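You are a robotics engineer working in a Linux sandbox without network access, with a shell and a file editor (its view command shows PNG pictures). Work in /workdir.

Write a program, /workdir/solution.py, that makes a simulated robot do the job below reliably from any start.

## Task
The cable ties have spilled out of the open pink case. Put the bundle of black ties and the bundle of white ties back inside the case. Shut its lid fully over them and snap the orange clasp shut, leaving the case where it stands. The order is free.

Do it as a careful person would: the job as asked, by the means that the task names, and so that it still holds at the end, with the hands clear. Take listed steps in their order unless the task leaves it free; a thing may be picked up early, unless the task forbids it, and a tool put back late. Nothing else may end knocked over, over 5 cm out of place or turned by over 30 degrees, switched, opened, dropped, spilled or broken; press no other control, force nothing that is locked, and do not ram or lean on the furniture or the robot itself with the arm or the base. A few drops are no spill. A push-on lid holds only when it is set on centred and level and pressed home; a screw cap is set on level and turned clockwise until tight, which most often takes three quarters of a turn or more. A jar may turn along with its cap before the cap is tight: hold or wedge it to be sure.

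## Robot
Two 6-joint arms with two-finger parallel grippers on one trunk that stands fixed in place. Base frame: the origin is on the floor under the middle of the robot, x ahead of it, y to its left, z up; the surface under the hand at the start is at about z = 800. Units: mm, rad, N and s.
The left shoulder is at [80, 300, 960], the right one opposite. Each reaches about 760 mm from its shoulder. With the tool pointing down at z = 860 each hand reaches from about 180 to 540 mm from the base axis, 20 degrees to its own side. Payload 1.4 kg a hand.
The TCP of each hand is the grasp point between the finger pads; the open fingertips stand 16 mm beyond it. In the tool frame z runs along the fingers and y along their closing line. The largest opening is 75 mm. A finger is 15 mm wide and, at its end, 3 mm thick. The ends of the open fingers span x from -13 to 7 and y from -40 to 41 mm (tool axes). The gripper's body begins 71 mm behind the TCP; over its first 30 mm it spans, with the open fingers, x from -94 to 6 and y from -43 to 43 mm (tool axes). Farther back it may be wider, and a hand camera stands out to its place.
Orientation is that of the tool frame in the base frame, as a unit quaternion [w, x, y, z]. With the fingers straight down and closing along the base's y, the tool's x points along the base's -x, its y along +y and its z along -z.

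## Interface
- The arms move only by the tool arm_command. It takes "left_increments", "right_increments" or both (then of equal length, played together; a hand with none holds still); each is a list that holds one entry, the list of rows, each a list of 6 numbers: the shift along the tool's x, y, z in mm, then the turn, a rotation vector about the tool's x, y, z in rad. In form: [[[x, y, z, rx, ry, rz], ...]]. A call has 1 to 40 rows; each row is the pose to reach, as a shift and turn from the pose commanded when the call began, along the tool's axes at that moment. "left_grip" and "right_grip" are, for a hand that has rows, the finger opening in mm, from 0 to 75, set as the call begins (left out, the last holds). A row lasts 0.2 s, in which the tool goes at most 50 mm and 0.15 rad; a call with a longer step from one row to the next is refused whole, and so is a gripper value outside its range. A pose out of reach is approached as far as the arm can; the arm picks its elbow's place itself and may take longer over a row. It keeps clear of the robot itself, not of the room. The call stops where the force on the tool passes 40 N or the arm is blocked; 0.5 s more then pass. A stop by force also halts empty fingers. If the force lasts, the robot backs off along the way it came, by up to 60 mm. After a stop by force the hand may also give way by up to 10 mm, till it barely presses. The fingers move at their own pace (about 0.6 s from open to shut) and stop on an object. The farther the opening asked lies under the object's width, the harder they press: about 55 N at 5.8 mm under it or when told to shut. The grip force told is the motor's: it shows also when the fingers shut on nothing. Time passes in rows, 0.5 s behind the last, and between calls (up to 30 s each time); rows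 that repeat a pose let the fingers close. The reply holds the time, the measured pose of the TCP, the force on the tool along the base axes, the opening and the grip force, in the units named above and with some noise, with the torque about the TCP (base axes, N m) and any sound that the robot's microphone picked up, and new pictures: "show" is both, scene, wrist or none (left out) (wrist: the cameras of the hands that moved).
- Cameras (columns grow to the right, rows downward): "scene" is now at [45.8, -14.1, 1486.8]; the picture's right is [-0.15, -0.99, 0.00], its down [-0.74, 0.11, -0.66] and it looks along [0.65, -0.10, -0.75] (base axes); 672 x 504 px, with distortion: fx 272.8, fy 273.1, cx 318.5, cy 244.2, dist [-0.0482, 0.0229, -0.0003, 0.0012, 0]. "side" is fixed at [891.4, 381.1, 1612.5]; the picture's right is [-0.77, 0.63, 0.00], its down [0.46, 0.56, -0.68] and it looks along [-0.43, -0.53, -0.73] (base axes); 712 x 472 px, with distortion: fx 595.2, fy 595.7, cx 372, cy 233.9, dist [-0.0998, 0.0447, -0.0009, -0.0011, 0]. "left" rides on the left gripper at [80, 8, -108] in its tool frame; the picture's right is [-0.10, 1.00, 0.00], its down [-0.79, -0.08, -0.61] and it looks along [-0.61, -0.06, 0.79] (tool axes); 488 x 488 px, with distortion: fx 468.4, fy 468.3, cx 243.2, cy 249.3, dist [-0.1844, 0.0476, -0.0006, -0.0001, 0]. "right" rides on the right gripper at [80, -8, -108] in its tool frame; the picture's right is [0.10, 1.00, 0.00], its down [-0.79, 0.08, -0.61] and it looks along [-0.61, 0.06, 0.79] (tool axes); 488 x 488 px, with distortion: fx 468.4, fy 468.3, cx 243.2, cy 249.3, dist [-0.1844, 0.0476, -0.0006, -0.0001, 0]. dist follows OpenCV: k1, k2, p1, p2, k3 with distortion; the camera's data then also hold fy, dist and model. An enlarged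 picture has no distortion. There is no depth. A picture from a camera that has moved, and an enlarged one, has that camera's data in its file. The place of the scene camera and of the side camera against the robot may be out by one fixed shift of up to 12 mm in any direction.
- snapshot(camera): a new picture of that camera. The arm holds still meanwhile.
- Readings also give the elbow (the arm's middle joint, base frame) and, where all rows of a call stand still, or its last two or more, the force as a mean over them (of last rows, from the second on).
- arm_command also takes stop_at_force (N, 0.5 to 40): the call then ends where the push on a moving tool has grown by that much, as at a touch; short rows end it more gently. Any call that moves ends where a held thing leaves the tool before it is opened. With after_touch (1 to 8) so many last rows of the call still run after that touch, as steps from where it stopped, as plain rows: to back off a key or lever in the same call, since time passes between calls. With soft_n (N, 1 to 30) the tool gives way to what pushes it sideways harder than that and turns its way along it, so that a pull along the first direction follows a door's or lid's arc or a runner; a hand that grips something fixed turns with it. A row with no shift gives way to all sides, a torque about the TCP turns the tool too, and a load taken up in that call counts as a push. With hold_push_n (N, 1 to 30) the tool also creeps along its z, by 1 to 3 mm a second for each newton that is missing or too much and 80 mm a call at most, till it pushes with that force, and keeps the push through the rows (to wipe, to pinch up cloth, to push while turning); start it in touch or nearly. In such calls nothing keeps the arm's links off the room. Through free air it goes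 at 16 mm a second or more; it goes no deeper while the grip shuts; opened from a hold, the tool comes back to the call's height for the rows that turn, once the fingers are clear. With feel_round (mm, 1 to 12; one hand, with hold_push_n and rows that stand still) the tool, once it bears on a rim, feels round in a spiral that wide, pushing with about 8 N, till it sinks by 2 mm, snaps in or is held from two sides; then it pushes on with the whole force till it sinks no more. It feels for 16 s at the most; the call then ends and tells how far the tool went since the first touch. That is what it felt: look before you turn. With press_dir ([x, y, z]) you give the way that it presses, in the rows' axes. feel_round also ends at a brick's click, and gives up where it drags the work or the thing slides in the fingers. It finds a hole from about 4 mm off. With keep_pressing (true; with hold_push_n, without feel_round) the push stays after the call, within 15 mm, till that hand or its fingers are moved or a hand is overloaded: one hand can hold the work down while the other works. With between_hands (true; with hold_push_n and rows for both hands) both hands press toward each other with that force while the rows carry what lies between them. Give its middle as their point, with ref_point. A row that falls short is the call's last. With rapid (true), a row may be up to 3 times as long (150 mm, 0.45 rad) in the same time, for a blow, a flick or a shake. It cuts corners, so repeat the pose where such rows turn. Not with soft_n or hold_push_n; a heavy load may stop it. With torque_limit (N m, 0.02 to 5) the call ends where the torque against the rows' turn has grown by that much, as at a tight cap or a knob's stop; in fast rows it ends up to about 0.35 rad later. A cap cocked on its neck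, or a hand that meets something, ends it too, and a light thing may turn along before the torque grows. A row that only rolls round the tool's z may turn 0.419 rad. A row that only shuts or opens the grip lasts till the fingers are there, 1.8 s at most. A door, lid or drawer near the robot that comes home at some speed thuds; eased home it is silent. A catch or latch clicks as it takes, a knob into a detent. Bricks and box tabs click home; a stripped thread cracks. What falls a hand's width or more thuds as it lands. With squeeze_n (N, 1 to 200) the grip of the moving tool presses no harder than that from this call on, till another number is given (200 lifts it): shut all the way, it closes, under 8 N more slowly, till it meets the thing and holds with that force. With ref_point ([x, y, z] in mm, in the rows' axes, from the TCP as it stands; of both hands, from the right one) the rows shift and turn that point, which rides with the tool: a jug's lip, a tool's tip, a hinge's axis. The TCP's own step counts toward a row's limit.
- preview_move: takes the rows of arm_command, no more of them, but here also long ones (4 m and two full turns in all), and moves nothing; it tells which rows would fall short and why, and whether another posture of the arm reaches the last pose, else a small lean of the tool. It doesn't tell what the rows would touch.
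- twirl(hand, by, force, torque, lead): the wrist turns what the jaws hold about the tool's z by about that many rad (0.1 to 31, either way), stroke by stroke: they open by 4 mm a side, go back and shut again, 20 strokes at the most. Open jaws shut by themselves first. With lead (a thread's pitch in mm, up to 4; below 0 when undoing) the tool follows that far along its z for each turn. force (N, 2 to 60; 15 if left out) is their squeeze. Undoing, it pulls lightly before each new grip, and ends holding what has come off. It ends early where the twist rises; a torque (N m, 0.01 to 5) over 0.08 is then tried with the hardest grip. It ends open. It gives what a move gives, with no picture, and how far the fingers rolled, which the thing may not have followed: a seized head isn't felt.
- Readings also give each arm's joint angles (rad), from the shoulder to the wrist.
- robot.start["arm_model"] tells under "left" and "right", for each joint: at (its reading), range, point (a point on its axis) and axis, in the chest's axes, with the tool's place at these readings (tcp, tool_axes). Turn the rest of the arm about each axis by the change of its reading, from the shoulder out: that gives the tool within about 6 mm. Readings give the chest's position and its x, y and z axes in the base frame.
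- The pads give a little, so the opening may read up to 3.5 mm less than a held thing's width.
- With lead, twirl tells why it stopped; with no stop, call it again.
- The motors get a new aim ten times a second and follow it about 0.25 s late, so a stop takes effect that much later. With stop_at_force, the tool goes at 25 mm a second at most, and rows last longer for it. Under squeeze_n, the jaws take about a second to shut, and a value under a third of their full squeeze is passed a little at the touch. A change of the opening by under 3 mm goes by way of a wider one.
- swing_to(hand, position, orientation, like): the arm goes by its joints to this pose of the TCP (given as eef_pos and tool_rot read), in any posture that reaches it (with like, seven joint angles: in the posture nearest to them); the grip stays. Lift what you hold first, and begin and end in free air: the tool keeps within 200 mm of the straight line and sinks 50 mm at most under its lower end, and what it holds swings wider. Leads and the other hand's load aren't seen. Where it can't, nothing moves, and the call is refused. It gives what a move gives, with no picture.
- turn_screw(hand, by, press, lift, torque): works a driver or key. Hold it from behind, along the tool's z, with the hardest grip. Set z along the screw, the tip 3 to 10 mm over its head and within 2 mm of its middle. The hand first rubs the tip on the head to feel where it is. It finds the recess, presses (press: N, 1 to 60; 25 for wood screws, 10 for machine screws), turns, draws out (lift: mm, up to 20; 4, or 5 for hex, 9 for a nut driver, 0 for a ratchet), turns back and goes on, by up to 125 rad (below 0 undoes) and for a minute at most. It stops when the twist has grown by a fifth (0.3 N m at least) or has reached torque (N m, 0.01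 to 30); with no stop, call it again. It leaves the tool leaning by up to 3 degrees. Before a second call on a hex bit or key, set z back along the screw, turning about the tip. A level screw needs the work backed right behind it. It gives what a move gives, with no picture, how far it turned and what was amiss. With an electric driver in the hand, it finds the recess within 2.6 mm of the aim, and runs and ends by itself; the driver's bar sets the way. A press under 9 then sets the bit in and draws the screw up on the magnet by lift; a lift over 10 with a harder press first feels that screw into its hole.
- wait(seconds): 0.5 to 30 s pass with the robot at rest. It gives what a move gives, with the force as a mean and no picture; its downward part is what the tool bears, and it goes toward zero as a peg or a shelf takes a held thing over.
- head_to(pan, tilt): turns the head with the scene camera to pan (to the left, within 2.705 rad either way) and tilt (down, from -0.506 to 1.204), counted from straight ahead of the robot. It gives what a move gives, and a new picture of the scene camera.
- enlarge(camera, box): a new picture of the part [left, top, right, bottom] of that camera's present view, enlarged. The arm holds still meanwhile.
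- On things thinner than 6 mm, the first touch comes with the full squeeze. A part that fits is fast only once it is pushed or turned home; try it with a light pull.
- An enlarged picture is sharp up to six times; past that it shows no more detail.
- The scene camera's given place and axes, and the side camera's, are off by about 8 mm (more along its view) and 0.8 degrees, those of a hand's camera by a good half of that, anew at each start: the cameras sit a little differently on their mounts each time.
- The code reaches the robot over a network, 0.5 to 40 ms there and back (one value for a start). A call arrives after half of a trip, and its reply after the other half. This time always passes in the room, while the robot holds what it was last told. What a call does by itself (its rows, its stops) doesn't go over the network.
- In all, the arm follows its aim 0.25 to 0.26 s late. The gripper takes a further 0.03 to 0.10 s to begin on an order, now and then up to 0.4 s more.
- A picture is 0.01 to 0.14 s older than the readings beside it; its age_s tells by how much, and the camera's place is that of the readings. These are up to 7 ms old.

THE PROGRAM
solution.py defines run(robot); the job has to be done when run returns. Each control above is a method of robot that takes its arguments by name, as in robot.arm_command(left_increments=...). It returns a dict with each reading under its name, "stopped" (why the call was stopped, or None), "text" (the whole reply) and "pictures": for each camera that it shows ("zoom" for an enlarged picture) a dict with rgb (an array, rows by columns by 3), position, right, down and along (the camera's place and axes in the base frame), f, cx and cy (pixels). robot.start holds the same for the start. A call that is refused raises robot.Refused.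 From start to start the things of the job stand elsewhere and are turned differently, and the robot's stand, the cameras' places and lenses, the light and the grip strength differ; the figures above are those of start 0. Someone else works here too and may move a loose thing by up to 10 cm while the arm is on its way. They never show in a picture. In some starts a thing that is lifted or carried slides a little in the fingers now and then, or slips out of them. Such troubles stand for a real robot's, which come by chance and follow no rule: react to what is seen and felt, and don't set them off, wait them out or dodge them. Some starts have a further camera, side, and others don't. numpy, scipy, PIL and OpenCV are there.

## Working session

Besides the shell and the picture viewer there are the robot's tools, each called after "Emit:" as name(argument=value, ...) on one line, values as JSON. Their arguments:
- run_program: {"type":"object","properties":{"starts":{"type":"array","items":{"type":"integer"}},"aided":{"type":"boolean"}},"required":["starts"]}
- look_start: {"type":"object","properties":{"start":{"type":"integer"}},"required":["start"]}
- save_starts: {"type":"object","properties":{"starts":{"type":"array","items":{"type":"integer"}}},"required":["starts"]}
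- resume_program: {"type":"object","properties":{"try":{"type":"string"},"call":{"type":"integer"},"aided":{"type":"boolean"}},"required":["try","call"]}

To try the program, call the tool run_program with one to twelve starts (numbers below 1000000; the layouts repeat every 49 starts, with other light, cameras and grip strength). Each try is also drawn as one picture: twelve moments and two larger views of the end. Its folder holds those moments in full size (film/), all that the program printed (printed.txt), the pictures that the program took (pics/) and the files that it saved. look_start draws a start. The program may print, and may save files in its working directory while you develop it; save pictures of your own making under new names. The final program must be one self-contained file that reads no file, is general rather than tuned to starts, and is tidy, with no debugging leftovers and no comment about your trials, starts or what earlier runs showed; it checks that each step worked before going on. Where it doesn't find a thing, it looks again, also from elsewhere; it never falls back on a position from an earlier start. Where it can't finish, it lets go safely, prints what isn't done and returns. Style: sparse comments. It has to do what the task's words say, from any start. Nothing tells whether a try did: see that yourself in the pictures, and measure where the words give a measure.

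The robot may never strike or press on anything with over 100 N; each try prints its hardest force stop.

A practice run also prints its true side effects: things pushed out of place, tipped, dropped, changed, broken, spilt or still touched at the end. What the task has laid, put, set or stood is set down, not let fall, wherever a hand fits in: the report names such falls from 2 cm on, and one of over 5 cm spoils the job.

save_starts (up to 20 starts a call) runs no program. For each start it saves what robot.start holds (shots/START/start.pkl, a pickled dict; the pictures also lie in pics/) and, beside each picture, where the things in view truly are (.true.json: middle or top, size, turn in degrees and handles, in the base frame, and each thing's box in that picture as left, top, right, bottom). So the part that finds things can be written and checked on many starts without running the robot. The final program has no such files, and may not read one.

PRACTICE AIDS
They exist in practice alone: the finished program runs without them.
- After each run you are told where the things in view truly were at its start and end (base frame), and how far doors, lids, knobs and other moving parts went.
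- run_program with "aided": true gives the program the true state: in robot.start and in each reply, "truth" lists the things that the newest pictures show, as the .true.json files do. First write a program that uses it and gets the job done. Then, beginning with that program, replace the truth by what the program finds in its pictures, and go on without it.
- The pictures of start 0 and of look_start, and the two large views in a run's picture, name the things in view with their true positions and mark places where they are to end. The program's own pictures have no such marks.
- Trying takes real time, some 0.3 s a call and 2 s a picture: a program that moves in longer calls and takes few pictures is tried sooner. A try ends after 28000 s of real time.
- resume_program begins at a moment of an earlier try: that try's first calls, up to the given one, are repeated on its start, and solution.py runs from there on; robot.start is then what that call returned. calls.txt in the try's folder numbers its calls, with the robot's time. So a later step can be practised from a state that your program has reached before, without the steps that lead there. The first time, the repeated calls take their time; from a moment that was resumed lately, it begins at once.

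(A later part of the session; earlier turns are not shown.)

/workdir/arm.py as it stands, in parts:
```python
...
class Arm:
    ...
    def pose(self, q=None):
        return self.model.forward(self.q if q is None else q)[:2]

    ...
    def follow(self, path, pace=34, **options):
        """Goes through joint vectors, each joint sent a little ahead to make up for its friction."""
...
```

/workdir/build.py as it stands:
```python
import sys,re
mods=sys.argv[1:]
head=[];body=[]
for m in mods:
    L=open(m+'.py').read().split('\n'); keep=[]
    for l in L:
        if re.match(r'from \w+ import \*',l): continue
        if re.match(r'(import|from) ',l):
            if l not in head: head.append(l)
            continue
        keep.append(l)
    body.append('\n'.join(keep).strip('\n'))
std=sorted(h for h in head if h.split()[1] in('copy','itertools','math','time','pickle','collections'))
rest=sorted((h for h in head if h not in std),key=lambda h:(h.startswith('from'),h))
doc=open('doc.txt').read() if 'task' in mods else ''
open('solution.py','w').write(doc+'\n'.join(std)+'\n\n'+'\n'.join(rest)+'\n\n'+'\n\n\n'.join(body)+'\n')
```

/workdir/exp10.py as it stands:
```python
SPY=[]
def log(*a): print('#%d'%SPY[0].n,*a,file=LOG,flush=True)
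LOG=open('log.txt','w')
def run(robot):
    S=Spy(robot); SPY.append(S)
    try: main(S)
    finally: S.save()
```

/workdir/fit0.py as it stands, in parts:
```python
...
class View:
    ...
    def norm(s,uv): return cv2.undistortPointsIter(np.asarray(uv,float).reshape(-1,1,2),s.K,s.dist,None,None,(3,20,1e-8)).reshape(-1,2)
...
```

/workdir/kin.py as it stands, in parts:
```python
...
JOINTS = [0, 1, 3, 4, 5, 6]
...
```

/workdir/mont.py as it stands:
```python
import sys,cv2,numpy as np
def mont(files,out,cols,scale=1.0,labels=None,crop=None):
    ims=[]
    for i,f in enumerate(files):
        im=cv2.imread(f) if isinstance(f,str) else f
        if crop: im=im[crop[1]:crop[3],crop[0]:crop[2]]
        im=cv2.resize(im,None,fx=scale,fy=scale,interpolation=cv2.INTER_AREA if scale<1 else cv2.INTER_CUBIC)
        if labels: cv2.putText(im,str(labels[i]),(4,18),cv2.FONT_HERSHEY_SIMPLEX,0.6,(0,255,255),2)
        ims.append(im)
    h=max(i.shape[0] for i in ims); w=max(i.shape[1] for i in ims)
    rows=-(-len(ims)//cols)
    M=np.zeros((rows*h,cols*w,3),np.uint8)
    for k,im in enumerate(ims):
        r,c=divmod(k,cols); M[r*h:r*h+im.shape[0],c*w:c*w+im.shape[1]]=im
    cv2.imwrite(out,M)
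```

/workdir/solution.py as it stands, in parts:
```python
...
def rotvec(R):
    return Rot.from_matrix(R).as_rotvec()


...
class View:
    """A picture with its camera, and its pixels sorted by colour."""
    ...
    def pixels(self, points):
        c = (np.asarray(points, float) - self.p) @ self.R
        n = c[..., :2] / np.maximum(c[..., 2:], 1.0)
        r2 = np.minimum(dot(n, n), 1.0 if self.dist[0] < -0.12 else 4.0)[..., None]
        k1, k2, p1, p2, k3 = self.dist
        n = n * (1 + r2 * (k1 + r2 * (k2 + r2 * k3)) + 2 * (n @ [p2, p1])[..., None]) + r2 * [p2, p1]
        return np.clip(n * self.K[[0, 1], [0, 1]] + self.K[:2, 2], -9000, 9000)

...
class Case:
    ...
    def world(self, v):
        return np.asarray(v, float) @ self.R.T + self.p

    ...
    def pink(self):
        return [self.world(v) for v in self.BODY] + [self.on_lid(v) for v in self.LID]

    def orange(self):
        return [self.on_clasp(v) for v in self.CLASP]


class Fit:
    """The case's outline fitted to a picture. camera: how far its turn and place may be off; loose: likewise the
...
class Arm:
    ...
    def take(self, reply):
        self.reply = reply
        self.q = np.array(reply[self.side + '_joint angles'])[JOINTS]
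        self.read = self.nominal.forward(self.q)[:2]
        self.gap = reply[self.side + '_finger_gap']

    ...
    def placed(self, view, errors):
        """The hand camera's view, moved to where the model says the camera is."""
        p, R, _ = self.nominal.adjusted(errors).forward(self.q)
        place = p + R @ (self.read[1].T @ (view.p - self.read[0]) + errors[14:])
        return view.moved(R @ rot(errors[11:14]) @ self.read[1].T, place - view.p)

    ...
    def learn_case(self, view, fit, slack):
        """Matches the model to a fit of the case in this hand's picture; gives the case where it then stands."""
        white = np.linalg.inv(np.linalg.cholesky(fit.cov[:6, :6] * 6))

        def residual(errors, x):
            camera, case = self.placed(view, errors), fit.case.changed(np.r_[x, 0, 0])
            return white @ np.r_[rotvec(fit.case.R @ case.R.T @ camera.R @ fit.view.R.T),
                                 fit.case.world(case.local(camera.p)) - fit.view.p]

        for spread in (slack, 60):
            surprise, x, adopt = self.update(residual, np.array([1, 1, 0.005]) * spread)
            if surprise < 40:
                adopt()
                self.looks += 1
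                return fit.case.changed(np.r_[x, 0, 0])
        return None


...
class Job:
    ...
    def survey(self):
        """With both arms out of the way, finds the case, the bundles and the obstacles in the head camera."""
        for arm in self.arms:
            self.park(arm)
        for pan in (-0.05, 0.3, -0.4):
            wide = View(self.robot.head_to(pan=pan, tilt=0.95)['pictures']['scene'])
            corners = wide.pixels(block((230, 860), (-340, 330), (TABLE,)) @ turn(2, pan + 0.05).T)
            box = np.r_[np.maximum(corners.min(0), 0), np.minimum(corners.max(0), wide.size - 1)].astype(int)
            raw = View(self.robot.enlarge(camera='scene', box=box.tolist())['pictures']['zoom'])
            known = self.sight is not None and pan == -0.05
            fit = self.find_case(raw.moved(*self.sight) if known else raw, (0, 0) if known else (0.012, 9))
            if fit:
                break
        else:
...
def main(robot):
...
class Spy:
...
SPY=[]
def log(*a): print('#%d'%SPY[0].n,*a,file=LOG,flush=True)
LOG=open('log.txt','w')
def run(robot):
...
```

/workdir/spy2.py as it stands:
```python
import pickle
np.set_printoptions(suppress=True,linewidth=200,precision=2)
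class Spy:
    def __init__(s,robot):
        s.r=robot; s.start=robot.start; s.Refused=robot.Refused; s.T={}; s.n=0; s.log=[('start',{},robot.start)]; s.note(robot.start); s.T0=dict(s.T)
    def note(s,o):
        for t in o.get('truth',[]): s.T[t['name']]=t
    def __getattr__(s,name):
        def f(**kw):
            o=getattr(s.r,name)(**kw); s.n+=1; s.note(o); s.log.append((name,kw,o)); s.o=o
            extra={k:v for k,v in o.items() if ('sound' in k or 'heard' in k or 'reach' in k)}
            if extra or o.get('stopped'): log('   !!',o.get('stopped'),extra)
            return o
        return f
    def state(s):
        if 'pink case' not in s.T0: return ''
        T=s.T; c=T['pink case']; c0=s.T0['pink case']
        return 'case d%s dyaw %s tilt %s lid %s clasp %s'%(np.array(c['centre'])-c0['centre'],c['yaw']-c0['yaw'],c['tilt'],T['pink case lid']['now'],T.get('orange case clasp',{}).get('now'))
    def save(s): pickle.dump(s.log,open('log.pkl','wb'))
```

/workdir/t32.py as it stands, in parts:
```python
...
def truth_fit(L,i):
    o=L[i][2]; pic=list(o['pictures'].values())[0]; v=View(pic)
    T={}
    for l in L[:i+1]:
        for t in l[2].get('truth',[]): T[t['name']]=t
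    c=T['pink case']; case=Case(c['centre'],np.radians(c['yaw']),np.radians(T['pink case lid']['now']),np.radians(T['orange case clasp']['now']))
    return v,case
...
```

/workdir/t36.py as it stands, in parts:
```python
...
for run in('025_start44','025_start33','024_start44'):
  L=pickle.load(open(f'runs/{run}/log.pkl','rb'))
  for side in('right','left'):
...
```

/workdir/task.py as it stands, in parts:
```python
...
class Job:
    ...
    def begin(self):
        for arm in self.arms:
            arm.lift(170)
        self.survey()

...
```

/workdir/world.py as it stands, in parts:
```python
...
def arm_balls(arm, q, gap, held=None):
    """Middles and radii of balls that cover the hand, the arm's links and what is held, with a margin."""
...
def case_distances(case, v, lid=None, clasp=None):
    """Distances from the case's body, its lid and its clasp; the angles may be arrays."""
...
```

View /workdir/v/a.png

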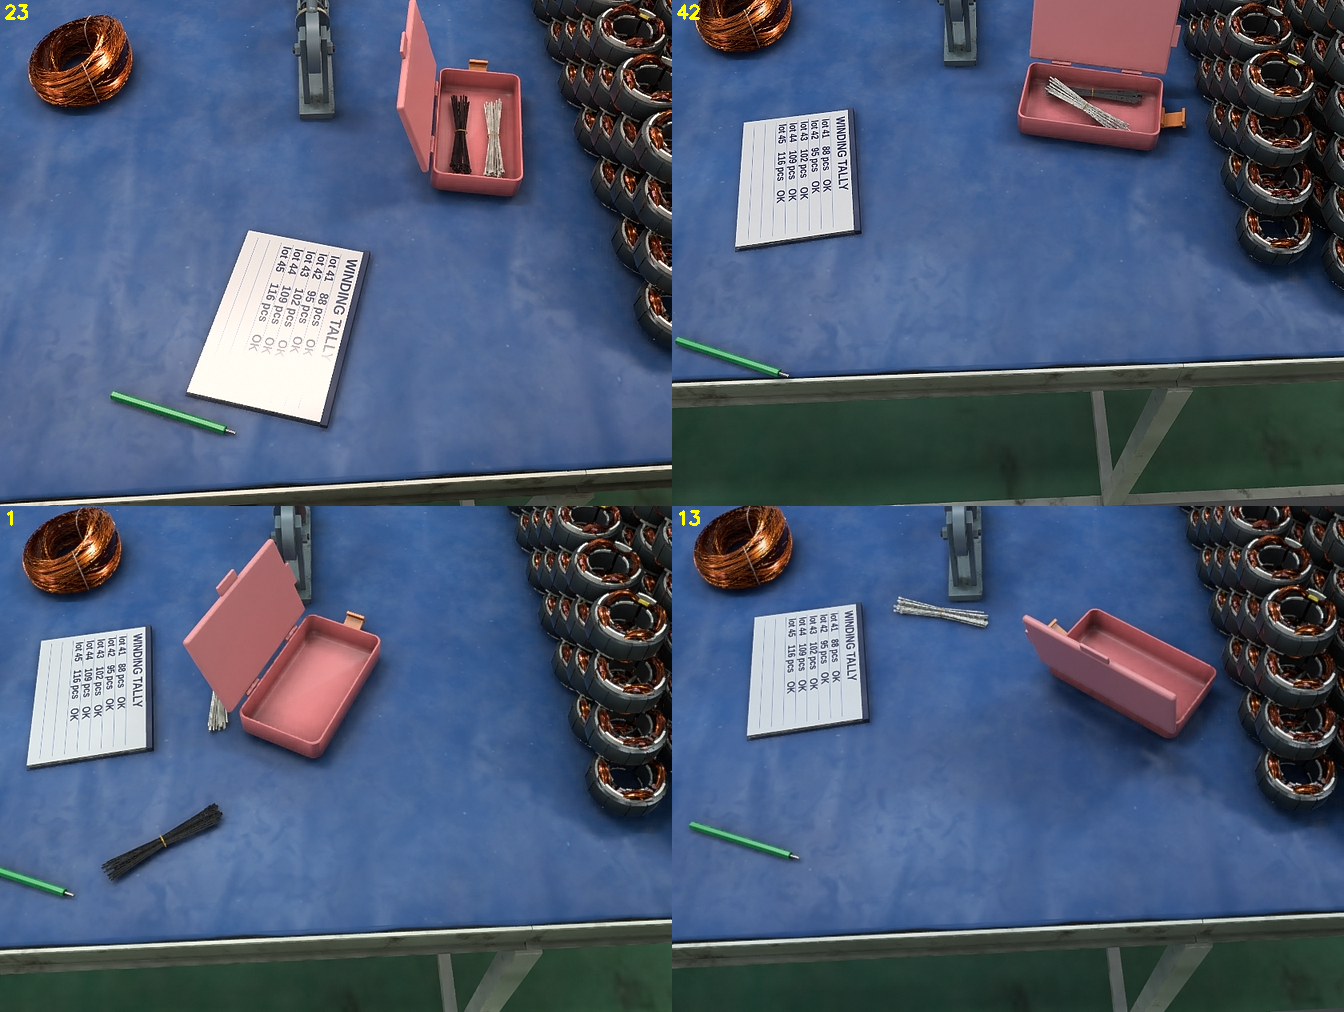

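```bash
cd /workdir; mkdir -p old/c6; cp *.py old/c6/; cat > replay.py <<'EOF'
"""replay(run, upto): re-runs the run's own solution.py on its logged replies; returns (module, job) at call number upto."""
import pickle,sys,types,os,re
import numpy as np
np.set_printoptions(suppress=True,linewidth=200,precision=2)
class End(Exception): pass
def replay(run,upto,quiet=True,src=None):
    L=pickle.load(open(f'runs/{run}/log.pkl','rb'))
    text=src or open(f'runs/{run}/solution.py').read()
    text=text.replace("LOG=open('log.txt','w')","LOG=open('/dev/null','w')" if quiet else "import sys; LOG=sys.stdout")
    m=types.ModuleType('m'); exec(text,m.__dict__)
    class R:
        start=L[0][2]; n=0
        class Refused(Exception): pass
        def __getattr__(s,name):
            def f(**kw):
                if R.n>=upto: raise End()
                R.n+=1
                assert L[R.n][0]==name,(R.n,L[R.n][0],name)
                return L[R.n][2]
            return f
    S=m.Spy(R()); m.SPY.append(S); jobs=[]
    init=m.Job.__init__
    def new(self,robot): init(self,robot); jobs.append(self)
    m.Job.__init__=new
    try: m.main(S)
    except End: pass
    return m,jobs[0],L
EOF
cat > t37.py <<'EOF'
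from replay import *
import cv2
m,job,L=replay('026_start13',29,False)
arm=job.arms[0]
raw=m.View(L[29][2]['pictures']['right']); view=arm.placed(raw,arm.errors)
arm.take(L[28][2])
fit=m.Fit(view,job.world.case,(0.06,15),(0,0,.1,.3))
print(np.degrees(m.rotvec(fit.view.R@view.R.T)),fit.view.p-view.p,np.degrees(fit.case.lid),np.sqrt(np.diag(fit.cov)))
for t in L[29][2]['truth']: print(t['name'],t.get('centre'),t.get('yaw'),t.get('tilt'),t.get('now'))
print(job.world.case.p,np.degrees(job.world.case.yaw), arm.q, L[28][2].get('stopped'))
im=raw.rgb.astype(np.uint8)[...,::-1].copy()
for v,col in((view,(0,255,255)),(fit.view,(0,255,0))):
    for s in fit.case.pink()+fit.case.orange(): cv2.polylines(im,[cv2.convexHull(v.pixels(s).astype(np.int32))],True,col,1)
cv2.imwrite('v/a.png',cv2.resize(im,None,fx=1.6,fy=1.6))
EOF
OMP_NUM_THREADS=1 python3 t37.py
```

```text
#4 survey black [409.  91. 806.] 0.86
#4 survey white [710.  83. 806.] 0.81
#4 plan_carry right [26.62 -0.55 -0.01 -0.    0.29  8.18 13.81  0.   -0.11  0.    0.05  0.02] 6.2
#6 look case 560 1.0 [-0. -0.  0.] [108.7  68.7]
#8 look case 724 1.0 [-0.4  0.4  0. ] [110.1  69.3]
#8 plan_carry right [-5.48 -0.25 -0.   -0.05  0.5   1.74 11.1   2.38 -0.11 -0.01 -0.06  0.05] 4.9
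#10 look for black [-8.  3.  0.] 0.88
#15 gripped 25.1 [0.6 0.1 0. ]
#18 look case 664 0.97 [ 1.6 -2.   0. ] [109.8  69.3]
#18 lay [ 0.31 15.66  0.   -0.06  0.    0.01  0.27] 1.0275973054654992
#25 release 24.6
#29 look case 892 1.0 None [109.8  54.5]
[ 1.22 -1.18  0.15] [ 9.35  0.12 10.12] 109.66249647328057 [0.   0.   0.   1.21 1.09 0.5  0.   0.   0.   0.01 0.26]
black cable tie bundle [578.0, -156.0, 810.0] -133.0 0 None
pink case [586.0, -164.0, 818.0] 51.0 0 None
white cable tie bundle [716.0, 82.0, 806.0] 74.0 0 None
pink case lid [523.0, -111.0, 889.0] None None 110.0
orange case clasp [657.0, -77.0, 815.0] None None 70.0
wound stator [552.0, -331.0, 935.0] 180.0 0 None
wound stator [508.0, -329.0, 898.0] 179.0 0 None
wound stator [596.0, -329.0, 898.0] -88.0 0 None
wound stator [552.0, -329.0, 861.0] 179.0 0 None
wound stator [640.0, -330.0, 935.0] -179.0 0 None
wound stator [464.0, -330.0, 861.0] -92.0 0 None
wound stator [508.0, -330.0, 824.0] -89.0 0 None
wound stator [640.0, -329.0, 861.0] -179.0 0 None
wound stator [596.0, -329.0, 824.0] -90.0 0 None
wound stator [684.0, -329.0, 898.0] -92.0 0 None
wound stator [551.0, -421.0, 972.0] 179.0 0 None
[ 578.52 -166.05  800.  ] 50.46011745262092 [ 0.27  0.55  1.24  1.    1.62 -0.98] None
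```

View /workdir/v/a.png

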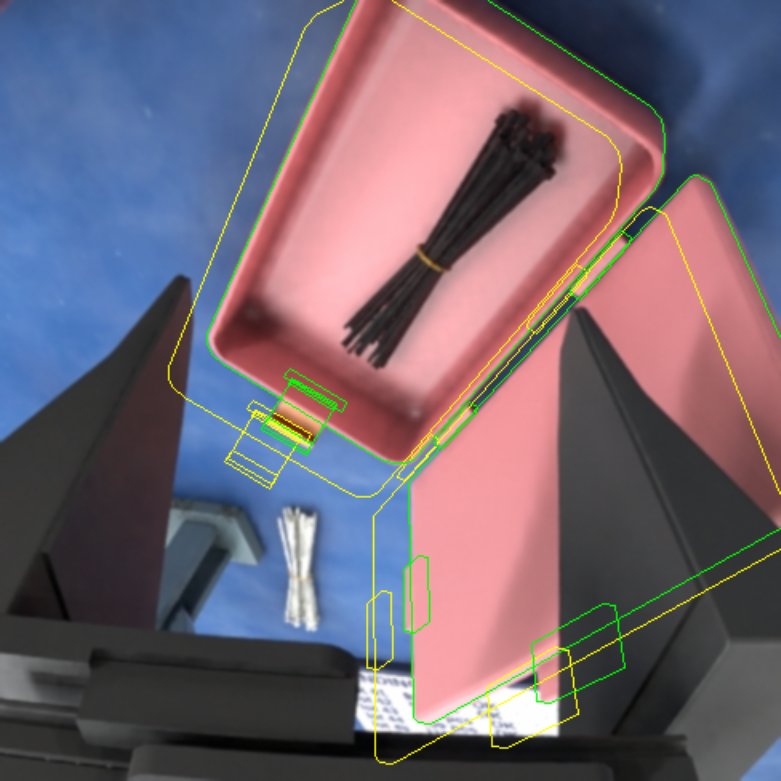

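```bash
cd /workdir; cat > t38.py <<'EOF'
from replay import *
import sys
for run in sys.argv[1:]:
    src=open(f'runs/{run}/solution.py').read()
    src=src.replace("            if surprise < 40:\n","            pv=self.placed(view,self.errors); print('  #%d'%SPY[0].n,self.side,spread,'surprise %.0f'%surprise,'dz %.1f'%(fit.view.p-pv.p)[2],'tilt',np.degrees(rotvec(fit.view.R@pv.R.T))[:2],'sd z %.1f'%fit.cov[5,5]**.5,'q',self.q,'err',np.degrees(self.errors[:6]).round(1),self.errors[6:11].round(1))\n            if surprise < 40:\n")
    print(run); replay(run,70,True,src)
EOF
OMP_NUM_THREADS=1 python3 t38.py 026_start13 026_start42 026_start23
```

```text
026_start13
  #6 right 1.5 surprise 3 dz 3.3 tilt [-3.73  3.09] sd z 1.6 q [0.35 0.25 1.45 1.04 1.7  0.06] err [ 0. -0. -0. -0. -0. -0.] [0. 0. 0. 0. 0.]
  #8 right 1.5 surprise 4 dz -5.9 tilt [-1.24  0.19] sd z 1.6 q [0.07 0.34 1.51 0.89 1.02 1.09] err [-0.1  0.3  0.2  3.3  1.7 -1.7] [0.7 0.4 3.7 3.  0.4]
  #18 right 8 surprise 1 dz 3.1 tilt [0.3  0.61] sd z 0.6 q [ 0.22  0.85  0.68  1.37  1.55 -0.29] err [ 0.9  0.9  0.1  2.8  2.7 -0.9] [ 1.   1.9 -0.  -1.3 -0.2]
  #29 right 8 surprise 107 dz 10.1 tilt [ 1.15 -1.29] sd z 0.5 q [ 0.27  0.55  1.24  1.    1.62 -0.98] err [ 0.9  0.6  0.2  3.3  2.6 -0.8] [ 0.3  3.   1.9 -1.7 -0.1]
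  #29 right 60 surprise 106 dz 10.1 tilt [ 1.15 -1.29] sd z 0.5 q [ 0.27  0.55  1.24  1.    1.62 -0.98] err [ 0.9  0.6  0.2  3.3  2.6 -0.8] [ 0.3  3.   1.9 -1.7 -0.1]
Stopped: the black bundle is not in the case. Not done: putting the bundles in, shutting the lid, shutting the clasp.
026_start42
  #6 right 1.5 surprise 3 dz 2.4 tilt [-0.37 -1.46] sd z 1.5 q [0.24 0.72 0.94 1.13 1.51 0.09] err [ 0. -0. -0.  0.  0.  0.] [0. 0. 0. 0. 0.]
  #8 right 1.5 surprise 2 dz -1.0 tilt [-0.02  0.01] sd z 1.7 q [0.36 0.8  0.89 1.01 1.56 1.09] err [-0.8 -0.4 -0.2 -1.   1.6  3.1] [-0.2 -0.3 -5.7  5.3 -0. ]
  #18 right 8 surprise 5 dz -2.3 tilt [ 0.28 -1.47] sd z 1.2 q [ 0.47  0.76  1.51  0.09  2.26 -1.33] err [-0.4 -0.3 -0.3 -0.9  1.8  3.7] [-0.1 -0.3 -6.4  3.5 -0.1]
  #26 right 8 surprise 7 dz -3.7 tilt [-0.44 -1.01] sd z 0.7 q [ 0.37  0.8   1.2   0.57  1.99 -1.46] err [ 0.2 -0.3 -0.2 -1.4  2.2  4.3] [ 0.2 -2.7 -4.6 -0.3  0.2]
  #34 left 1.5 surprise 1 dz -2.2 tilt [2.28 1.55] sd z 1.0 q [ 0.43  0.97  0.84  0.62  1.39 -1.07] err [-0.  0.  0.  0.  0.  0.] [ 0. -0.  0.  0.  0.]
  #36 left 1.5 surprise 1 dz -0.3 tilt [0.4  0.12] sd z 1.8 q [0.62 0.87 0.93 0.62 1.39 1.02] err [-0.1  0.2  0.2  2.1  0.7 -1.1] [ 0.5  0.4  5.2 -2.6  0.2]
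  #59 right 8 surprise 1 dz 2.5 tilt [-0.03  0.34] sd z 1.5 q [ 0.41  0.93  0.86  0.95  2.14 -0.23] err [ 0.3 -0.1 -0.2 -1.7  2.6  4.4] [ 0.1 -2.1 -6.7 -0.4 -1.1]
  #68 right 8 surprise 1 dz 1.7 tilt [-0.18  0.29] sd z 0.8 q [ 0.23  0.92  0.87  0.93  1.69 -1.37] err [ 0.4 -0.3 -0.2 -1.6  2.6  4.5] [-0.3 -1.6 -6.  -0.7 -0.8]
026_start23
  #6 right 1.5 surprise 1 dz 4.0 tilt [ 0.26 -1.25] sd z 0.7 q [0.17 0.46 1.41 0.93 1.54 0.09] err [-0. -0. -0.  0. -0. -0.] [0. 0. 0. 0. 0.]
  #8 right 1.5 surprise 7 dz -4.4 tilt [ 0.47 -0.63] sd z 0.3 q [0.16 0.5  1.4  0.81 1.38 1.13] err [ 0.2 -0.8 -0.2 -0.3  0.1  0.8] [ -0.2  -0.9 -13.9   4.    0.2]
  #21 right 8 surprise 0 dz -1.2 tilt [ 0.06 -0.17] sd z 0.5 q [0.09 0.74 1.   1.09 1.47 0.57] err [ 0.5 -0.5 -0.2 -1.1  0.1  1. ] [ -0.2  -0.8 -17.4   2.8  -1.3]
  #29 right 8 surprise 0 dz 0.7 tilt [-0.36  0.2 ] sd z 0.7 q [0.12 0.6  1.42 0.77 1.46 0.19] err [ 0.5 -0.3 -0.3 -1.3  0.2  1.1] [  0.4  -1.3 -18.    2.   -1.4]
  #42 right 8 surprise 0 dz -0.4 tilt [-0.03 -0.19] sd z 1.0 q [ 0.31  0.6   1.37  0.73  1.85 -0.03] err [ 0.5 -0.3 -0.2 -1.2  0.2  1.1] [  0.3  -0.9 -18.2   2.2  -1.5]
  #53 right 8 surprise 1 dz -1.1 tilt [ 0.13 -0.28] sd z 0.5 q [0.3  0.77 1.1  1.04 1.82 0.36] err [ 0.7 -0.3 -0.3 -1.3  0.3  1.3] [  0.3  -0.7 -18.2   0.9  -1.5]
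  #58 left 1.5 surprise 7 dz -0.6 tilt [-4.37 -0.84] sd z 1.3 q [0.8  0.77 1.07 0.72 1.68 0.11] err [ 0. -0. -0.  0.  0. -0.] [0. 0. 0. 0. 0.]
  #60 left 1.5 surprise 2 dz -5.5 tilt [-0.39 -0.33] sd z 1.6 q [ 0.96  1.13  0.68  0.83  2.37 -0.95] err [ 0.2 -0.5  0.  -2.6  0.1  4.4] [ -1.8  -1.8 -26.9   9.6  -0.5]
```

```bash
cd /workdir; cat > t39.py <<'EOF'
import pickle,sys,numpy as np
from kin import *
np.set_printoptions(suppress=True,linewidth=200,precision=2)
for run in sys.argv[1:]:
    L=pickle.load(open(f'runs/{run}/log.pkl','rb')); print(run)
    for i,(n,kw,o) in enumerate(L[:70]):
        if n=='snapshot':
            s=kw['camera']; pic=o['pictures'][s]; pr=L[i-1][2]
            if s+'_eef_pos' not in pr: continue
            q=pr[s+'_tool_rot']; R=Rot.from_quat([*q[1:],q[0]]).as_matrix()
            rows=np.array(L[i-1][1][s+'_increments'][0]); d=np.diff(np.r_[np.zeros((1,6)),rows],axis=0)
            print(i,s,'age',pic.get('age_s'),'cam in tool',R.T@(np.array(pic['position'])-pr[s+'_eef_pos']),'F',pr[s+'_contact_force'],'last step',np.linalg.norm(d[-1,:3]).round(1),np.linalg.norm(d[-1,3:]).round(2),len(rows))
EOF
python3 t39.py 026_start13 026_start42; sed -n 28,40p runs/026_start13/calls.txt | cut -c1-200
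```

```text
026_start13
6 right age 0.031 cam in tool [  79.59   -8.67 -107.63] F [-7.0, -2.8, -4.4] last step 32.8 0.07 12
8 right age 0.037 cam in tool [  78.91   -8.15 -108.21] F [-2.5, -0.5, 0.4] last step 6.2 0.11 13
10 right age 0.051 cam in tool [  79.8    -8.45 -107.43] F [-6.0, -7.0, -1.3] last step 19.0 0.11 14
18 right age 0.032 cam in tool [  79.78   -8.48 -107.35] F [-13.2, -2.9, -5.2] last step 31.0 0.07 12
29 right age 0.038 cam in tool [  79.63   -8.69 -107.89] F [9.4, 2.1, 2.2] last step 16.9 0.09 6
34 right age 0.028 cam in tool [  80.14   -8.34 -107.47] F [2.7, -1.4, 2.4] last step 11.9 0.11 19
39 right age 0.053 cam in tool [  80.73   -8.4  -107.26] F [-0.9, -1.3, 2.4] last step 11.9 0.11 19
44 right age 0.044 cam in tool [  80.36   -8.42 -107.08] F [2.5, -0.6, 2.9] last step 11.9 0.11 19
49 right age 0.049 cam in tool [  80.46   -8.36 -107.78] F [2.5, -1.2, 2.2] last step 11.6 0.1 20
54 right age 0.033 cam in tool [  80.25   -8.1  -107.69] F [0.8, -0.2, 2.0] last step 11.8 0.11 19
59 right age 0.048 cam in tool [  80.07   -8.53 -106.91] F [-2.6, -1.6, -0.5] last step 11.9 0.11 19
64 right age 0.05 cam in tool [  79.89   -8.19 -107.49] F [-0.6, -2.6, 0.8] last step 11.6 0.1 20
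026_start42
6 right age 0.029 cam in tool [  79.6    -8.19 -107.53] F [-5.1, -0.2, -0.4] last step 31.2 0.04 15
8 right age 0.025 cam in tool [  78.85   -8.11 -107.67] F [-1.9, -1.2, -0.5] last step 11.7 0.1 9
10 right age 0.015 cam in tool [  80.61   -8.17 -107.97] F [-4.6, -4.4, -1.5] last step 6.5 0.11 23
18 right age 0.013 cam in tool [  80.39   -7.71 -106.71] F [-7.1, -2.9, 0.6] last step 26.8 0.1 12
26 right age 0.014 cam in tool [  80.22   -7.58 -107.16] F [10.0, 4.0, -0.1] last step 24.2 0.11 5
29 left age 0.042 cam in tool [  80.19    6.72 -108.14] F [-8.7, 7.2, -3.0] last step 34.5 0.04 23
34 left age 0.022 cam in tool [  79.51    7.08 -107.82] F [-6.5, 3.6, -1.4] last step 34.1 0.09 23
36 left age 0.04 cam in tool [  80.94    7.75 -108.02] F [-7.1, 4.7, -3.4] last step 10.4 0.11 18
38 left age 0.043 cam in tool [  80.15    8.38 -108.37] F [9.5, -3.0, -1.7] last step 18.8 0.1 11
50 right age 0.015 cam in tool [  80.63   -8.5  -107.74] F [-10.5, -3.7, 0.3] last step 32.6 0.1 21
59 right age 0.014 cam in tool [  79.66   -8.25 -107.11] F [2.6, 1.2, -0.1] last step 15.0 0.11 13
68 right age 0.018 cam in tool [  79.95   -8.21 -107.35] F [-3.1, -0.8, -1.7] last step 27.9 0.11 6
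28 54.7 s arm_command
29 54.7 s snapshot
30 63.0 s arm_command
31 64.1 s head_to
32 64.1 s enlarge
33 73.2 s arm_command
34 73.2 s snapshot
35 77.7 s arm_command
36 78.8 s head_to
37 78.8 s enlarge
38 88.0 s arm_command
39 88.0 s snapshot
40 92.6 s arm_command
```

```bash
cd /workdir; cat >> t37.py <<'EOF'
p,R=arm.pose(); 
balls,radii=m.arm_balls(arm,arm.q,75)
true=(balls-view.p)@view.R@fit.view.R.T+fit.view.p
print('planned',[ (d-radii).min().round(1) for d in m.case_distances(job.world.case,balls)])
print('fitted',[ (d-radii).min().round(1) for d in m.case_distances(fit.case,true)], true[0]-balls[0])
print(np.degrees(arm.errors[:6]),arm.errors[6:11],np.degrees(arm.errors[11:14]),arm.errors[14:])
# all looks with truth
from t32 import truth_fit
for i in (6,8,18,29):
    v,case=truth_fit(L,i); arm.take(L[i-1][2])
    pv=arm.placed(v,arm.errors); f=m.Fit(pv,case,(0.1,25),(0,0,0,0),(20,6,2,1.2))
    print(i,'true-read',f.view.p-v.p,np.degrees(m.rotvec(f.view.R@v.R.T)),'true-model',f.view.p-pv.p,np.degrees(m.rotvec(f.view.R@pv.R.T)),f.length,f.share,'aimdir',(arm.q-np.array(L[i-3][2].get('right_joint angles',L[i-4][2].get('right_joint angles',[0]*7)))[m.JOINTS]))
EOF
OMP_NUM_THREADS=1 python3 t37.py | tail -8
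```

```text
[ 578.52 -166.05  800.  ] 50.46011745262092 [ 0.27  0.55  1.24  1.    1.62 -0.98] None
planned [np.float64(89.2), np.float64(29.6), np.float64(218.1)]
fitted [np.float64(101.3), np.float64(43.4), np.float64(219.6)] [11.28  2.52 13.45]
[ 0.9   0.62  0.19  3.32  2.57 -0.76] [ 0.34  3.03  1.87 -1.71 -0.1 ] [-0.04 -0.16  0.02] [ 0.24  2.56 -2.81]
6 true-read [ 4.2 -3.7  6. ] [-3.7  3.   1.3] true-model [ 9.6 -2.4  1.9] [0.2 0.1 0.6] 592 1.0 aimdir [ 0.9  0.6 -0.3 -0.3  0.1  0.1]
8 true-read [ 8.8  2.6 -6.1] [-3.5  3.1  1.1] true-model [ 8.1  0.1 -1.9] [-0.4 -0.3  0.6] 768 0.919431279620853 aimdir [-0.3  0.1  0.1 -0.2 -0.7  1. ]
18 true-read [4.5 1.1 6.6] [-3.3  3.5  1.7] true-model [9.  0.  0.4] [0.1 0.2 0.6] 672 0.9293286219081273 aimdir [-0.6 -0.1 -0.3  0.6 -0.  -0.5]
29 true-read [12.6  2.7 13.8] [-2.5  1.9  1.5] true-model [17.4  1.7 10.1] [ 1.1 -1.4  0.7] 872 0.9292730844793713 aimdir [ 0.  -0.5  0.4  0.1  0.3 -0.5]
```

```bash
cd /workdir; ls runs | tr '\n' ' '; grep -l "None" runs/02[0-5]*/log.txt; grep "look case" runs/02[0-5]*/log.txt | wc -l;  grep "look case.*None" runs/02[0-5]*/log.txt; python3 - <<'EOF'
import pickle,numpy as np
from kin import *
np.set_printoptions(suppress=True,linewidth=200,precision=3)
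L=pickle.load(open('runs/026_start13/log.pkl','rb'))
for i in range(15,31):
    n,kw,o=L[i]
    if 'right_joint angles' in o: print(i,n,np.array(o['right_joint angles'])[JOINTS],o['right_contact_force'],o['right_moment'],o['right_finger_gap'],o['right_eef_pos'])
print(np.array(L[28][1]['right_increments'][0]))
print(L[29][2]['text'][:600])
EOF
```

```text
004_start20 004_start4 005_start4 006_start24 006_start4 006_start46 007_start4 008_start4 009_start47 010_start47 011_start47 012_start44 013_start47 014_start47 015_start0 015_start1 015_start13 015_start19 015_start20 015_start30 015_start33 015_start44 016_start47 017_start47 018_start47 019_start28 019_start29 020_start44 020_start47 021_start32 021_start47 022_start33 022_start44 023_start44 024_start44 025_start33 025_start40 025_start44 026_start1 026_start13 026_start23 026_start42 0
15 arm_command [0.846 0.962 1.012 0.82  1.576 0.211] [-3.7, -3.0, 0.2] [0.0, 0.0, 0.0] 25.1 [403.2, 100.0, 829.5]
16 arm_command [0.85  0.894 0.918 0.991 1.578 0.211] [1.3, 1.5, -2.7] [0.02, -0.01, 0.03] 25.1 [395.4, 93.9, 884.2]
17 arm_command [ 0.218  0.852  0.679  1.372  1.552 -0.295] [-13.2, -2.9, -5.2] [-0.01, -0.08, -0.07] 24.6 [528.0, -205.9, 960.2]
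19 arm_command [ 0.248  1.038  0.639  1.171  1.363 -0.527] [-13.1, -2.5, -3.2] [-0.01, -0.05, -0.07] 24.6 [571.3, -157.5, 885.8]
20 arm_command [ 0.25   1.028  0.84   0.984  1.361 -0.527] [13.5, 3.3, 0.5] [-0.04, 0.06, -0.03] 24.6 [570.5, -156.4, 839.7]
21 arm_command [ 0.248  1.018  0.846  0.99   1.361 -0.529] [5.6, 1.8, -1.3] [-0.01, 0.01, 0.0] 24.6 [569.3, -157.8, 842.9]
22 arm_command [ 0.246  1.012  0.836  0.988  1.356 -0.532] [5.2, 1.6, -1.9] [-0.11, 0.03, -0.07] 24.6 [573.2, -156.8, 849.2]
23 arm_command [ 0.248  1.014  0.843  0.979  1.36  -0.531] [-5.1, -0.9, -2.1] [0.03, -0.05, 0.07] 24.6 [573.0, -156.3, 846.6]
24 arm_command [ 0.248  1.021  0.887  0.937  1.36  -0.531] [-7.3, -2.1, 0.1] [-0.03, -0.06, 0.0] 24.6 [571.4, -157.0, 831.7]
25 arm_command [ 0.248  1.019  0.876  0.941  1.36  -0.531] [-4.7, -2.1, -1.1] [-0.02, -0.01, -0.01] 24.6 [572.7, -156.6, 835.5]
26 arm_command [ 0.248  1.019  0.874  0.942  1.36  -0.531] [-5.6, -1.4, -0.4] [0.0, -0.02, 0.01] 37.1 [573.3, -156.9, 836.3]
27 arm_command [ 0.243  0.995  0.66   1.178  1.358 -0.532] [-14.1, -3.0, -3.3] [0.02, -0.09, -0.02] 37.1 [569.2, -160.3, 901.8]
28 arm_command [ 0.267  0.548  1.243  0.997  1.616 -0.984] [9.4, 2.1, 2.2] [0.03, 0.1, -0.03] 75.0 [524.4, -218.6, 957.7]
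30 arm_command [-0.602 -0.304  1.7    1.299  1.566 -0.007] [2.1, -0.4, 2.8] [-0.02, -0.04, 0.04] 75.0 [254.7, -432.9, 1078.0]
[[  5.868  -0.463 -12.605   0.038   0.022  -0.084]
 [ 10.692  -2.081 -29.496   0.083   0.037  -0.169]
 [ 18.286  -3.342 -43.406   0.119   0.06   -0.249]
 [ 26.934  -3.916 -57.162   0.154   0.086  -0.329]
 [ 36.604  -3.817 -70.642   0.188   0.114  -0.408]
 [ 47.265  -3.067 -83.725   0.22    0.145  -0.486]]
takengrep: runs/02[0-5]*/log.txt: No such file or directory
grep: runs/02[0-5]*/log.txt: No such file or directory
grep: runs/02[0-5]*/log.txt: No such file or directory
```

```bash
cd /workdir; sed -n 30,37p runs/026_start13/calls.txt; cat > exp12.py <<'EOF'
def run(robot):
    S=Spy(robot); SPY.append(S)
    try:
        L=pickle.load(open('/workdir/runs/026_start13/log.pkl','rb')) if False else None
        job=Job(S); job.begin(); arm=job.arms[0]
        q0=np.array([0.267,0.548,1.243,0.997,1.616,-0.984])
        def shot(): S.snapshot(camera='right')
        arm.follow([np.array([0.35,0.25,1.45,1.04,1.7,0.06])]); shot()
        arm.follow([q0]); shot(); S.wait(seconds=2); shot()
        for j in range(6):
            for s in (-1,1):
                d=np.zeros(6); d[j]=0.06*s
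                arm.follow([q0+d,q0]); shot()
        for roll in (-1.5,-0.5,0,0.5,1.0):
            arm.follow([np.r_[q0[:5],roll]]); shot()
    finally: S.save()
EOF
python3 build.py kin vision arm world plan task spy2 exp12
```

```text
30 63.0 s arm_command
31 64.1 s head_to
32 64.1 s enlarge
33 73.2 s arm_command
34 73.2 s snapshot
35 77.7 s arm_command
36 78.8 s head_to
37 78.8 s enlarge
```

Emit:
run_program(starts=[13], aided=true)

```text
start 13: the program crashed; ended at 0 s after 0 calls; force stops 0; side effects: none; picture: runs/027_start13/film.png
truly, at the start (base frame, mm): black cable tie bundle middle [417.0, 90.0, 806.0], turned -143.0 degrees; pink case middle [586.0, -164.0, 818.0], turned 51.0 degrees; white cable tie bundle middle [716.0, 82.0, 806.0], turned 74.0 degrees; pink case lid middle [523.0, -111.0, 889.0], turned to 110.0 degrees (shut 0.0, open 110.0); orange case clasp middle [657.0, -77.0, 815.0], turned to 70.0 degrees (shut 0.0, open 70.0); wound stator middle [420.0, -329.0, 824.0], turned 178.0 degrees; wound stator middle [464.0, -330.0, 861.0], turned -92.0 degrees; green pen middle [375.0, 292.0, 804.0], turned -110.0 degrees; wound stator middle [508.0, -329.0, 898.0], turned 179.0 degrees; wound stator middle [419.0, -421.0, 861.0], turned -88.0 degrees; wound stator middle [508.0, -330.0, 824.0], turned -89.0 degrees; wound stator middle [375.0, -422.0, 824.0], turned 179.0 degrees; wound stator middle [463.0, -422.0, 898.0], turned -180.0 degrees; wound stator middle [463.0, -422.0, 824.0], turned 179.0 degrees; wound stator middle [552.0, -329.0, 861.0], turned 179.0 degrees; wound stator middle [507.0, -423.0, 861.0], turned 178.0 degrees
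truly, at the end (base frame, mm): black cable tie bundle middle [417.0, 90.0, 806.0], turned -143.0 degrees; pink case middle [586.0, -164.0, 818.0], turned 51.0 degrees; white cable tie bundle middle [716.0, 82.0, 806.0], turned 74.0 degrees; pink case lid middle [523.0, -111.0, 889.0], turned to 110.0 degrees (shut 0.0, open 110.0); orange case clasp middle [657.0, -77.0, 815.0], turned to 70.0 degrees (shut 0.0, open 70.0); wound stator middle [420.0, -329.0, 824.0], turned 178.0 degrees; wound stator middle [464.0, -330.0, 861.0], turned -92.0 degrees; green pen middle [375.0, 292.0, 804.0], turned -110.0 degrees; wound stator middle [508.0, -329.0, 898.0], turned 179.0 degrees; wound stator middle [419.0, -421.0, 861.0], turned -88.0 degrees; wound stator middle [508.0, -330.0, 824.0], turned -89.0 degrees; wound stator middle [375.0, -422.0, 824.0], turned 179.0 degrees; wound stator middle [463.0, -422.0, 898.0], turned -180.0 degrees; wound stator middle [463.0, -422.0, 824.0], turned 179.0 degrees; wound stator middle [552.0, -329.0, 861.0], turned 179.0 degrees; wound stator middle [507.0, -423.0, 861.0], turned 178.0 degrees
truly, parts that move: pink case lid turns from 0 (shut) to 110 (open) degrees: 110 at the start, 110 to 110 on the way, 110 at the end; orange case clasp turns from 0 (shut) to 70 (open) degrees: 70 at the start, 70 to 70 on the way, 70 at the end
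Traceback (most recent call last):
  File "solution.py", line 1437, in run
    S=Spy(robot); SPY.append(S)
                  ^^^
NameError: name 'SPY' is not defined. Did you mean: 'Spy'?
```

```bash
cd /workdir; head -3 exp10.py >> spy2.py; sed -i 1,3d exp10.py; cat exp10.py; tail -4 spy2.py; python3 build.py kin vision arm world plan task spy2 exp12
```

```text
def run(robot):
    S=Spy(robot); SPY.append(S)
    try: main(S)
    finally: S.save()
    def save(s): pickle.dump(s.log,open('log.pkl','wb'))
SPY=[]
def log(*a): print('#%d'%SPY[0].n,*a,file=LOG,flush=True)
LOG=open('log.txt','w')
```

Emit:
run_program(starts=[13], aided=true)

```text
start 13: the program ran to its end; ended at 38 s after 44 calls; force stops 0; side effects: none; picture: runs/028_start13/film.png
truly, at the start (base frame, mm): black cable tie bundle middle [417.0, 90.0, 806.0], turned -143.0 degrees; pink case middle [586.0, -164.0, 818.0], turned 51.0 degrees; white cable tie bundle middle [716.0, 82.0, 806.0], turned 74.0 degrees; pink case lid middle [523.0, -111.0, 889.0], turned to 110.0 degrees (shut 0.0, open 110.0); orange case clasp middle [657.0, -77.0, 815.0], turned to 70.0 degrees (shut 0.0, open 70.0); wound stator middle [420.0, -329.0, 824.0], turned 178.0 degrees; wound stator middle [464.0, -330.0, 861.0], turned -92.0 degrees; green pen middle [375.0, 292.0, 804.0], turned -110.0 degrees; wound stator middle [508.0, -329.0, 898.0], turned 179.0 degrees; wound stator middle [419.0, -421.0, 861.0], turned -88.0 degrees; wound stator middle [508.0, -330.0, 824.0], turned -89.0 degrees; wound stator middle [375.0, -422.0, 824.0], turned 179.0 degrees; wound stator middle [463.0, -422.0, 898.0], turned -180.0 degrees; wound stator middle [463.0, -422.0, 824.0],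 turned 179.0 degrees; wound stator middle [552.0, -329.0, 861.0], turned 179.0 degrees; wound stator middle [507.0, -423.0, 861.0], turned 178.0 degrees
truly, at the end (base frame, mm): black cable tie bundle middle [417.0, 90.0, 806.0], turned -143.0 degrees; pink case middle [586.0, -164.0, 818.0], turned 51.0 degrees; white cable tie bundle middle [716.0, 82.0, 806.0], turned 74.0 degrees; pink case lid middle [523.0, -111.0, 889.0], turned to 110.0 degrees (shut 0.0, open 110.0); orange case clasp middle [657.0, -77.0, 815.0], turned to 70.0 degrees (shut 0.0, open 70.0); wound stator middle [508.0, -329.0, 898.0], turned 179.0 degrees; wound stator middle [552.0, -331.0, 935.0], turned 180.0 degrees; wound stator middle [464.0, -330.0, 861.0], turned -92.0 degrees; wound stator middle [552.0, -329.0, 861.0], turned 179.0 degrees; wound stator middle [596.0, -329.0, 898.0], turned -88.0 degrees; wound stator middle [508.0, -330.0, 824.0], turned -89.0 degrees; wound stator middle [640.0, -330.0, 935.0], turned -179.0 degrees; wound stator middle [420.0, -329.0, 824.0], turned 178.0 degrees; wound stator middle [596.0, -329.0, 824.0], turned -90.0 degrees; wound stator middle [640.0, -329.0, 861.0], turned -179.0 degrees; wound stator middle [684.0, -329.0, 898.0], turned -92.0 degrees
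truly, parts that move: pink case lid turns from 0 (shut) to 110 (open) degrees: 110 at the start, 110 to 110 on the way, 110 at the end; orange case clasp turns from 0 (shut) to 70 (open) degrees: 70 at the start, 70 to 70 on the way, 70 at the end
```

```bash
cd /workdir; cat > t40.py <<'EOF'
import pickle,sys
from task import *
from t32 import truth_fit
np.set_printoptions(suppress=True,precision=2,linewidth=200)
L=pickle.load(open(f'runs/{sys.argv[1]}/log.pkl','rb'))
for i,(n,kw,o) in enumerate(L):
    for s in('right','left'):
        if s+'_joint angles' in o: globals()['q'+s]=np.array(o[s+'_joint angles'])[JOINTS]; globals()['F'+s]=o[s+'_contact_force']
    if n=='snapshot' and kw['camera']!='scene':
        v,case=truth_fit(L,i); f=Fit(v,case,(0.1,25),(0,0,0,0),(20,6,2,1.2)); s=kw['camera']
        if f.length>150: print(i,s,'d',f.view.p-v.p,'r',np.degrees(rotvec(f.view.R@v.R.T)),f.length,round(f.share,2),'q',globals()['q'+s],globals()['F'+s])
EOF
OMP_NUM_THREADS=1 python3 t40.py 028_start13
```

```text
6 right d [ 3.78 -3.5   5.56] r [-3.79  2.9   1.37] 564 1.0 q [0.35 0.25 1.45 1.04 1.7  0.07] [-7.3, -3.1, -4.2]
8 right d [7.65 3.51 5.32] r [-3.09  4.02  1.77] 920 0.94 q [ 0.27  0.54  1.25  0.99  1.62 -0.99] [-10.2, -3.1, -2.5]
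10 right d [7.97 3.18 5.35] r [-3.07  4.08  1.82] 892 0.94 q [ 0.27  0.54  1.25  0.99  1.62 -0.99] [-5.4, -1.5, -0.8]
12 right d [8.89 0.62 5.11] r [-2.87  4.25  1.66] 908 0.93 q [ 0.26  0.55  1.23  1.    1.62 -0.99] [-8.7, -1.9, -2.9]
14 right d [8.38 2.76 5.6 ] r [-3.05  4.2   1.83] 884 0.94 q [ 0.27  0.55  1.23  1.    1.62 -0.99] [-5.4, -0.9, -1.6]
16 right d [8.19 3.25 6.09] r [-3.08  4.1   1.87] 916 0.94 q [ 0.27  0.54  1.25  0.99  1.61 -0.99] [-4.4, 0.2, 1.5]
18 right d [8.15 3.08 3.83] r [-3.1   4.26  1.82] 940 0.94 q [ 0.27  0.56  1.24  0.99  1.62 -0.99] [10.5, 3.7, 2.1]
20 right d [8.03 3.67 4.5 ] r [-3.11  4.19  1.86] 892 0.95 q [ 0.27  0.56  1.24  0.99  1.61 -0.99] [8.6, 2.5, 2.8]
22 right d [8.49 3.14 4.59] r [-3.05  4.2   1.85] 908 0.94 q [ 0.27  0.55  1.25  0.99  1.61 -0.99] [-2.8, -1.6, -3.2]
24 right d [8.17 3.11 4.78] r [-3.09  4.11  1.79] 880 0.94 q [ 0.27  0.55  1.25  0.99  1.61 -0.99] [-1.2, -0.4, -1.3]
26 right d [8.24 3.2  4.98] r [-3.09  4.15  1.83] 916 0.94 q [ 0.27  0.55  1.25  1.    1.61 -0.99] [-1.1, -0.1, -0.8]
28 right d [8.16 2.94 4.73] r [-3.02  4.15  1.84] 916 0.95 q [ 0.27  0.55  1.25  1.    1.61 -0.99] [-2.3, -0.7, -1.5]
30 right d [8.16 3.39 5.2 ] r [-3.21  4.15  1.85] 908 0.95 q [ 0.27  0.55  1.24  1.    1.62 -0.99] [7.3, 2.3, 1.7]
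32 right d [8.41 2.84 5.52] r [-3.06  4.15  1.87] 940 0.94 q [ 0.27  0.55  1.24  1.    1.62 -0.99] [-7.9, -1.3, -3.4]
34 right d [7.88 3.19 5.45] r [-3.15  4.09  1.79] 936 0.94 q [ 0.27  0.55  1.24  1.    1.62 -0.98] [-5.2, 0.0, -2.7]
36 right d [7.75 5.62 0.13] r [-3.18  4.3   1.68] 788 0.85 q [ 0.27  0.55  1.24  0.99  1.62 -1.5 ] [4.7, 1.6, 1.2]
38 right d [6.23 2.03 7.06] r [-3.43  3.55  1.79] 920 0.95 q [ 0.27  0.55  1.24  1.    1.61 -0.5 ] [-1.4, -1.6, -1.0]
40 right d [4.65 0.04 6.59] r [-3.67  3.48  1.68] 660 0.96 q [0.27 0.55 1.24 1.   1.61 0.  ] [1.9, 0.4, 1.5]
42 right d [ 3.88 -1.9   3.27] r [-3.64  3.46  1.55] 624 0.9 q [0.27 0.55 1.24 1.   1.61 0.5 ] [-1.8, 0.1, -1.0]
44 right d [ 3.59 -0.01 -3.09] r [-4.24  3.34  1.43] 632 0.9 q [0.27 0.55 1.24 1.   1.61 0.99] [-2.8, 0.0, -1.3]
```

```bash
cd /workdir; python3 - <<'EOF'
import pickle,numpy as np,cv2
from mont import mont
a=pickle.load(open('runs/026_start13/log.pkl','rb'))[29][2]; b=pickle.load(open('runs/028_start13/log.pkl','rb'))[14][2]
for o in(a,b): print({k:v for k,v in o['pictures']['right'].items() if k!='rgb'})
A,B=[o['pictures']['right']['rgb'][...,::-1] for o in(a,b)]
mont([A,B,(A//2+B//2)],'v/a.png',3,1)
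EOF
```

```text
{'position': array([ 471.5, -301.8, 1049. ]), 'right': array([-0.9155,  0.2355, -0.3263]), 'down': array([-0.0495,  0.7389,  0.6721]), 'along': array([ 0.3993,  0.6313, -0.6647]), 'f': 468.4, 'cx': 243.2, 'cy': 249.3, 'fy': 468.3, 'dist': array([-1.844e-01,  4.760e-02, -6.000e-04, -1.000e-04,  0.000e+00]), 'model': 'radial', 'age_s': 0.038}
{'position': array([ 473.8, -300.1, 1050.6]), 'right': array([-0.9146,  0.2282, -0.3337]), 'down': array([-0.061,  0.738,  0.672]), 'along': array([ 0.3996,  0.635 , -0.6611]), 'f': 468.4, 'cx': 243.2, 'cy': 249.3, 'fy': 468.3, 'dist': array([-1.844e-01,  4.760e-02, -6.000e-04, -1.000e-04,  0.000e+00]), 'model': 'radial', 'age_s': 0.04}
```

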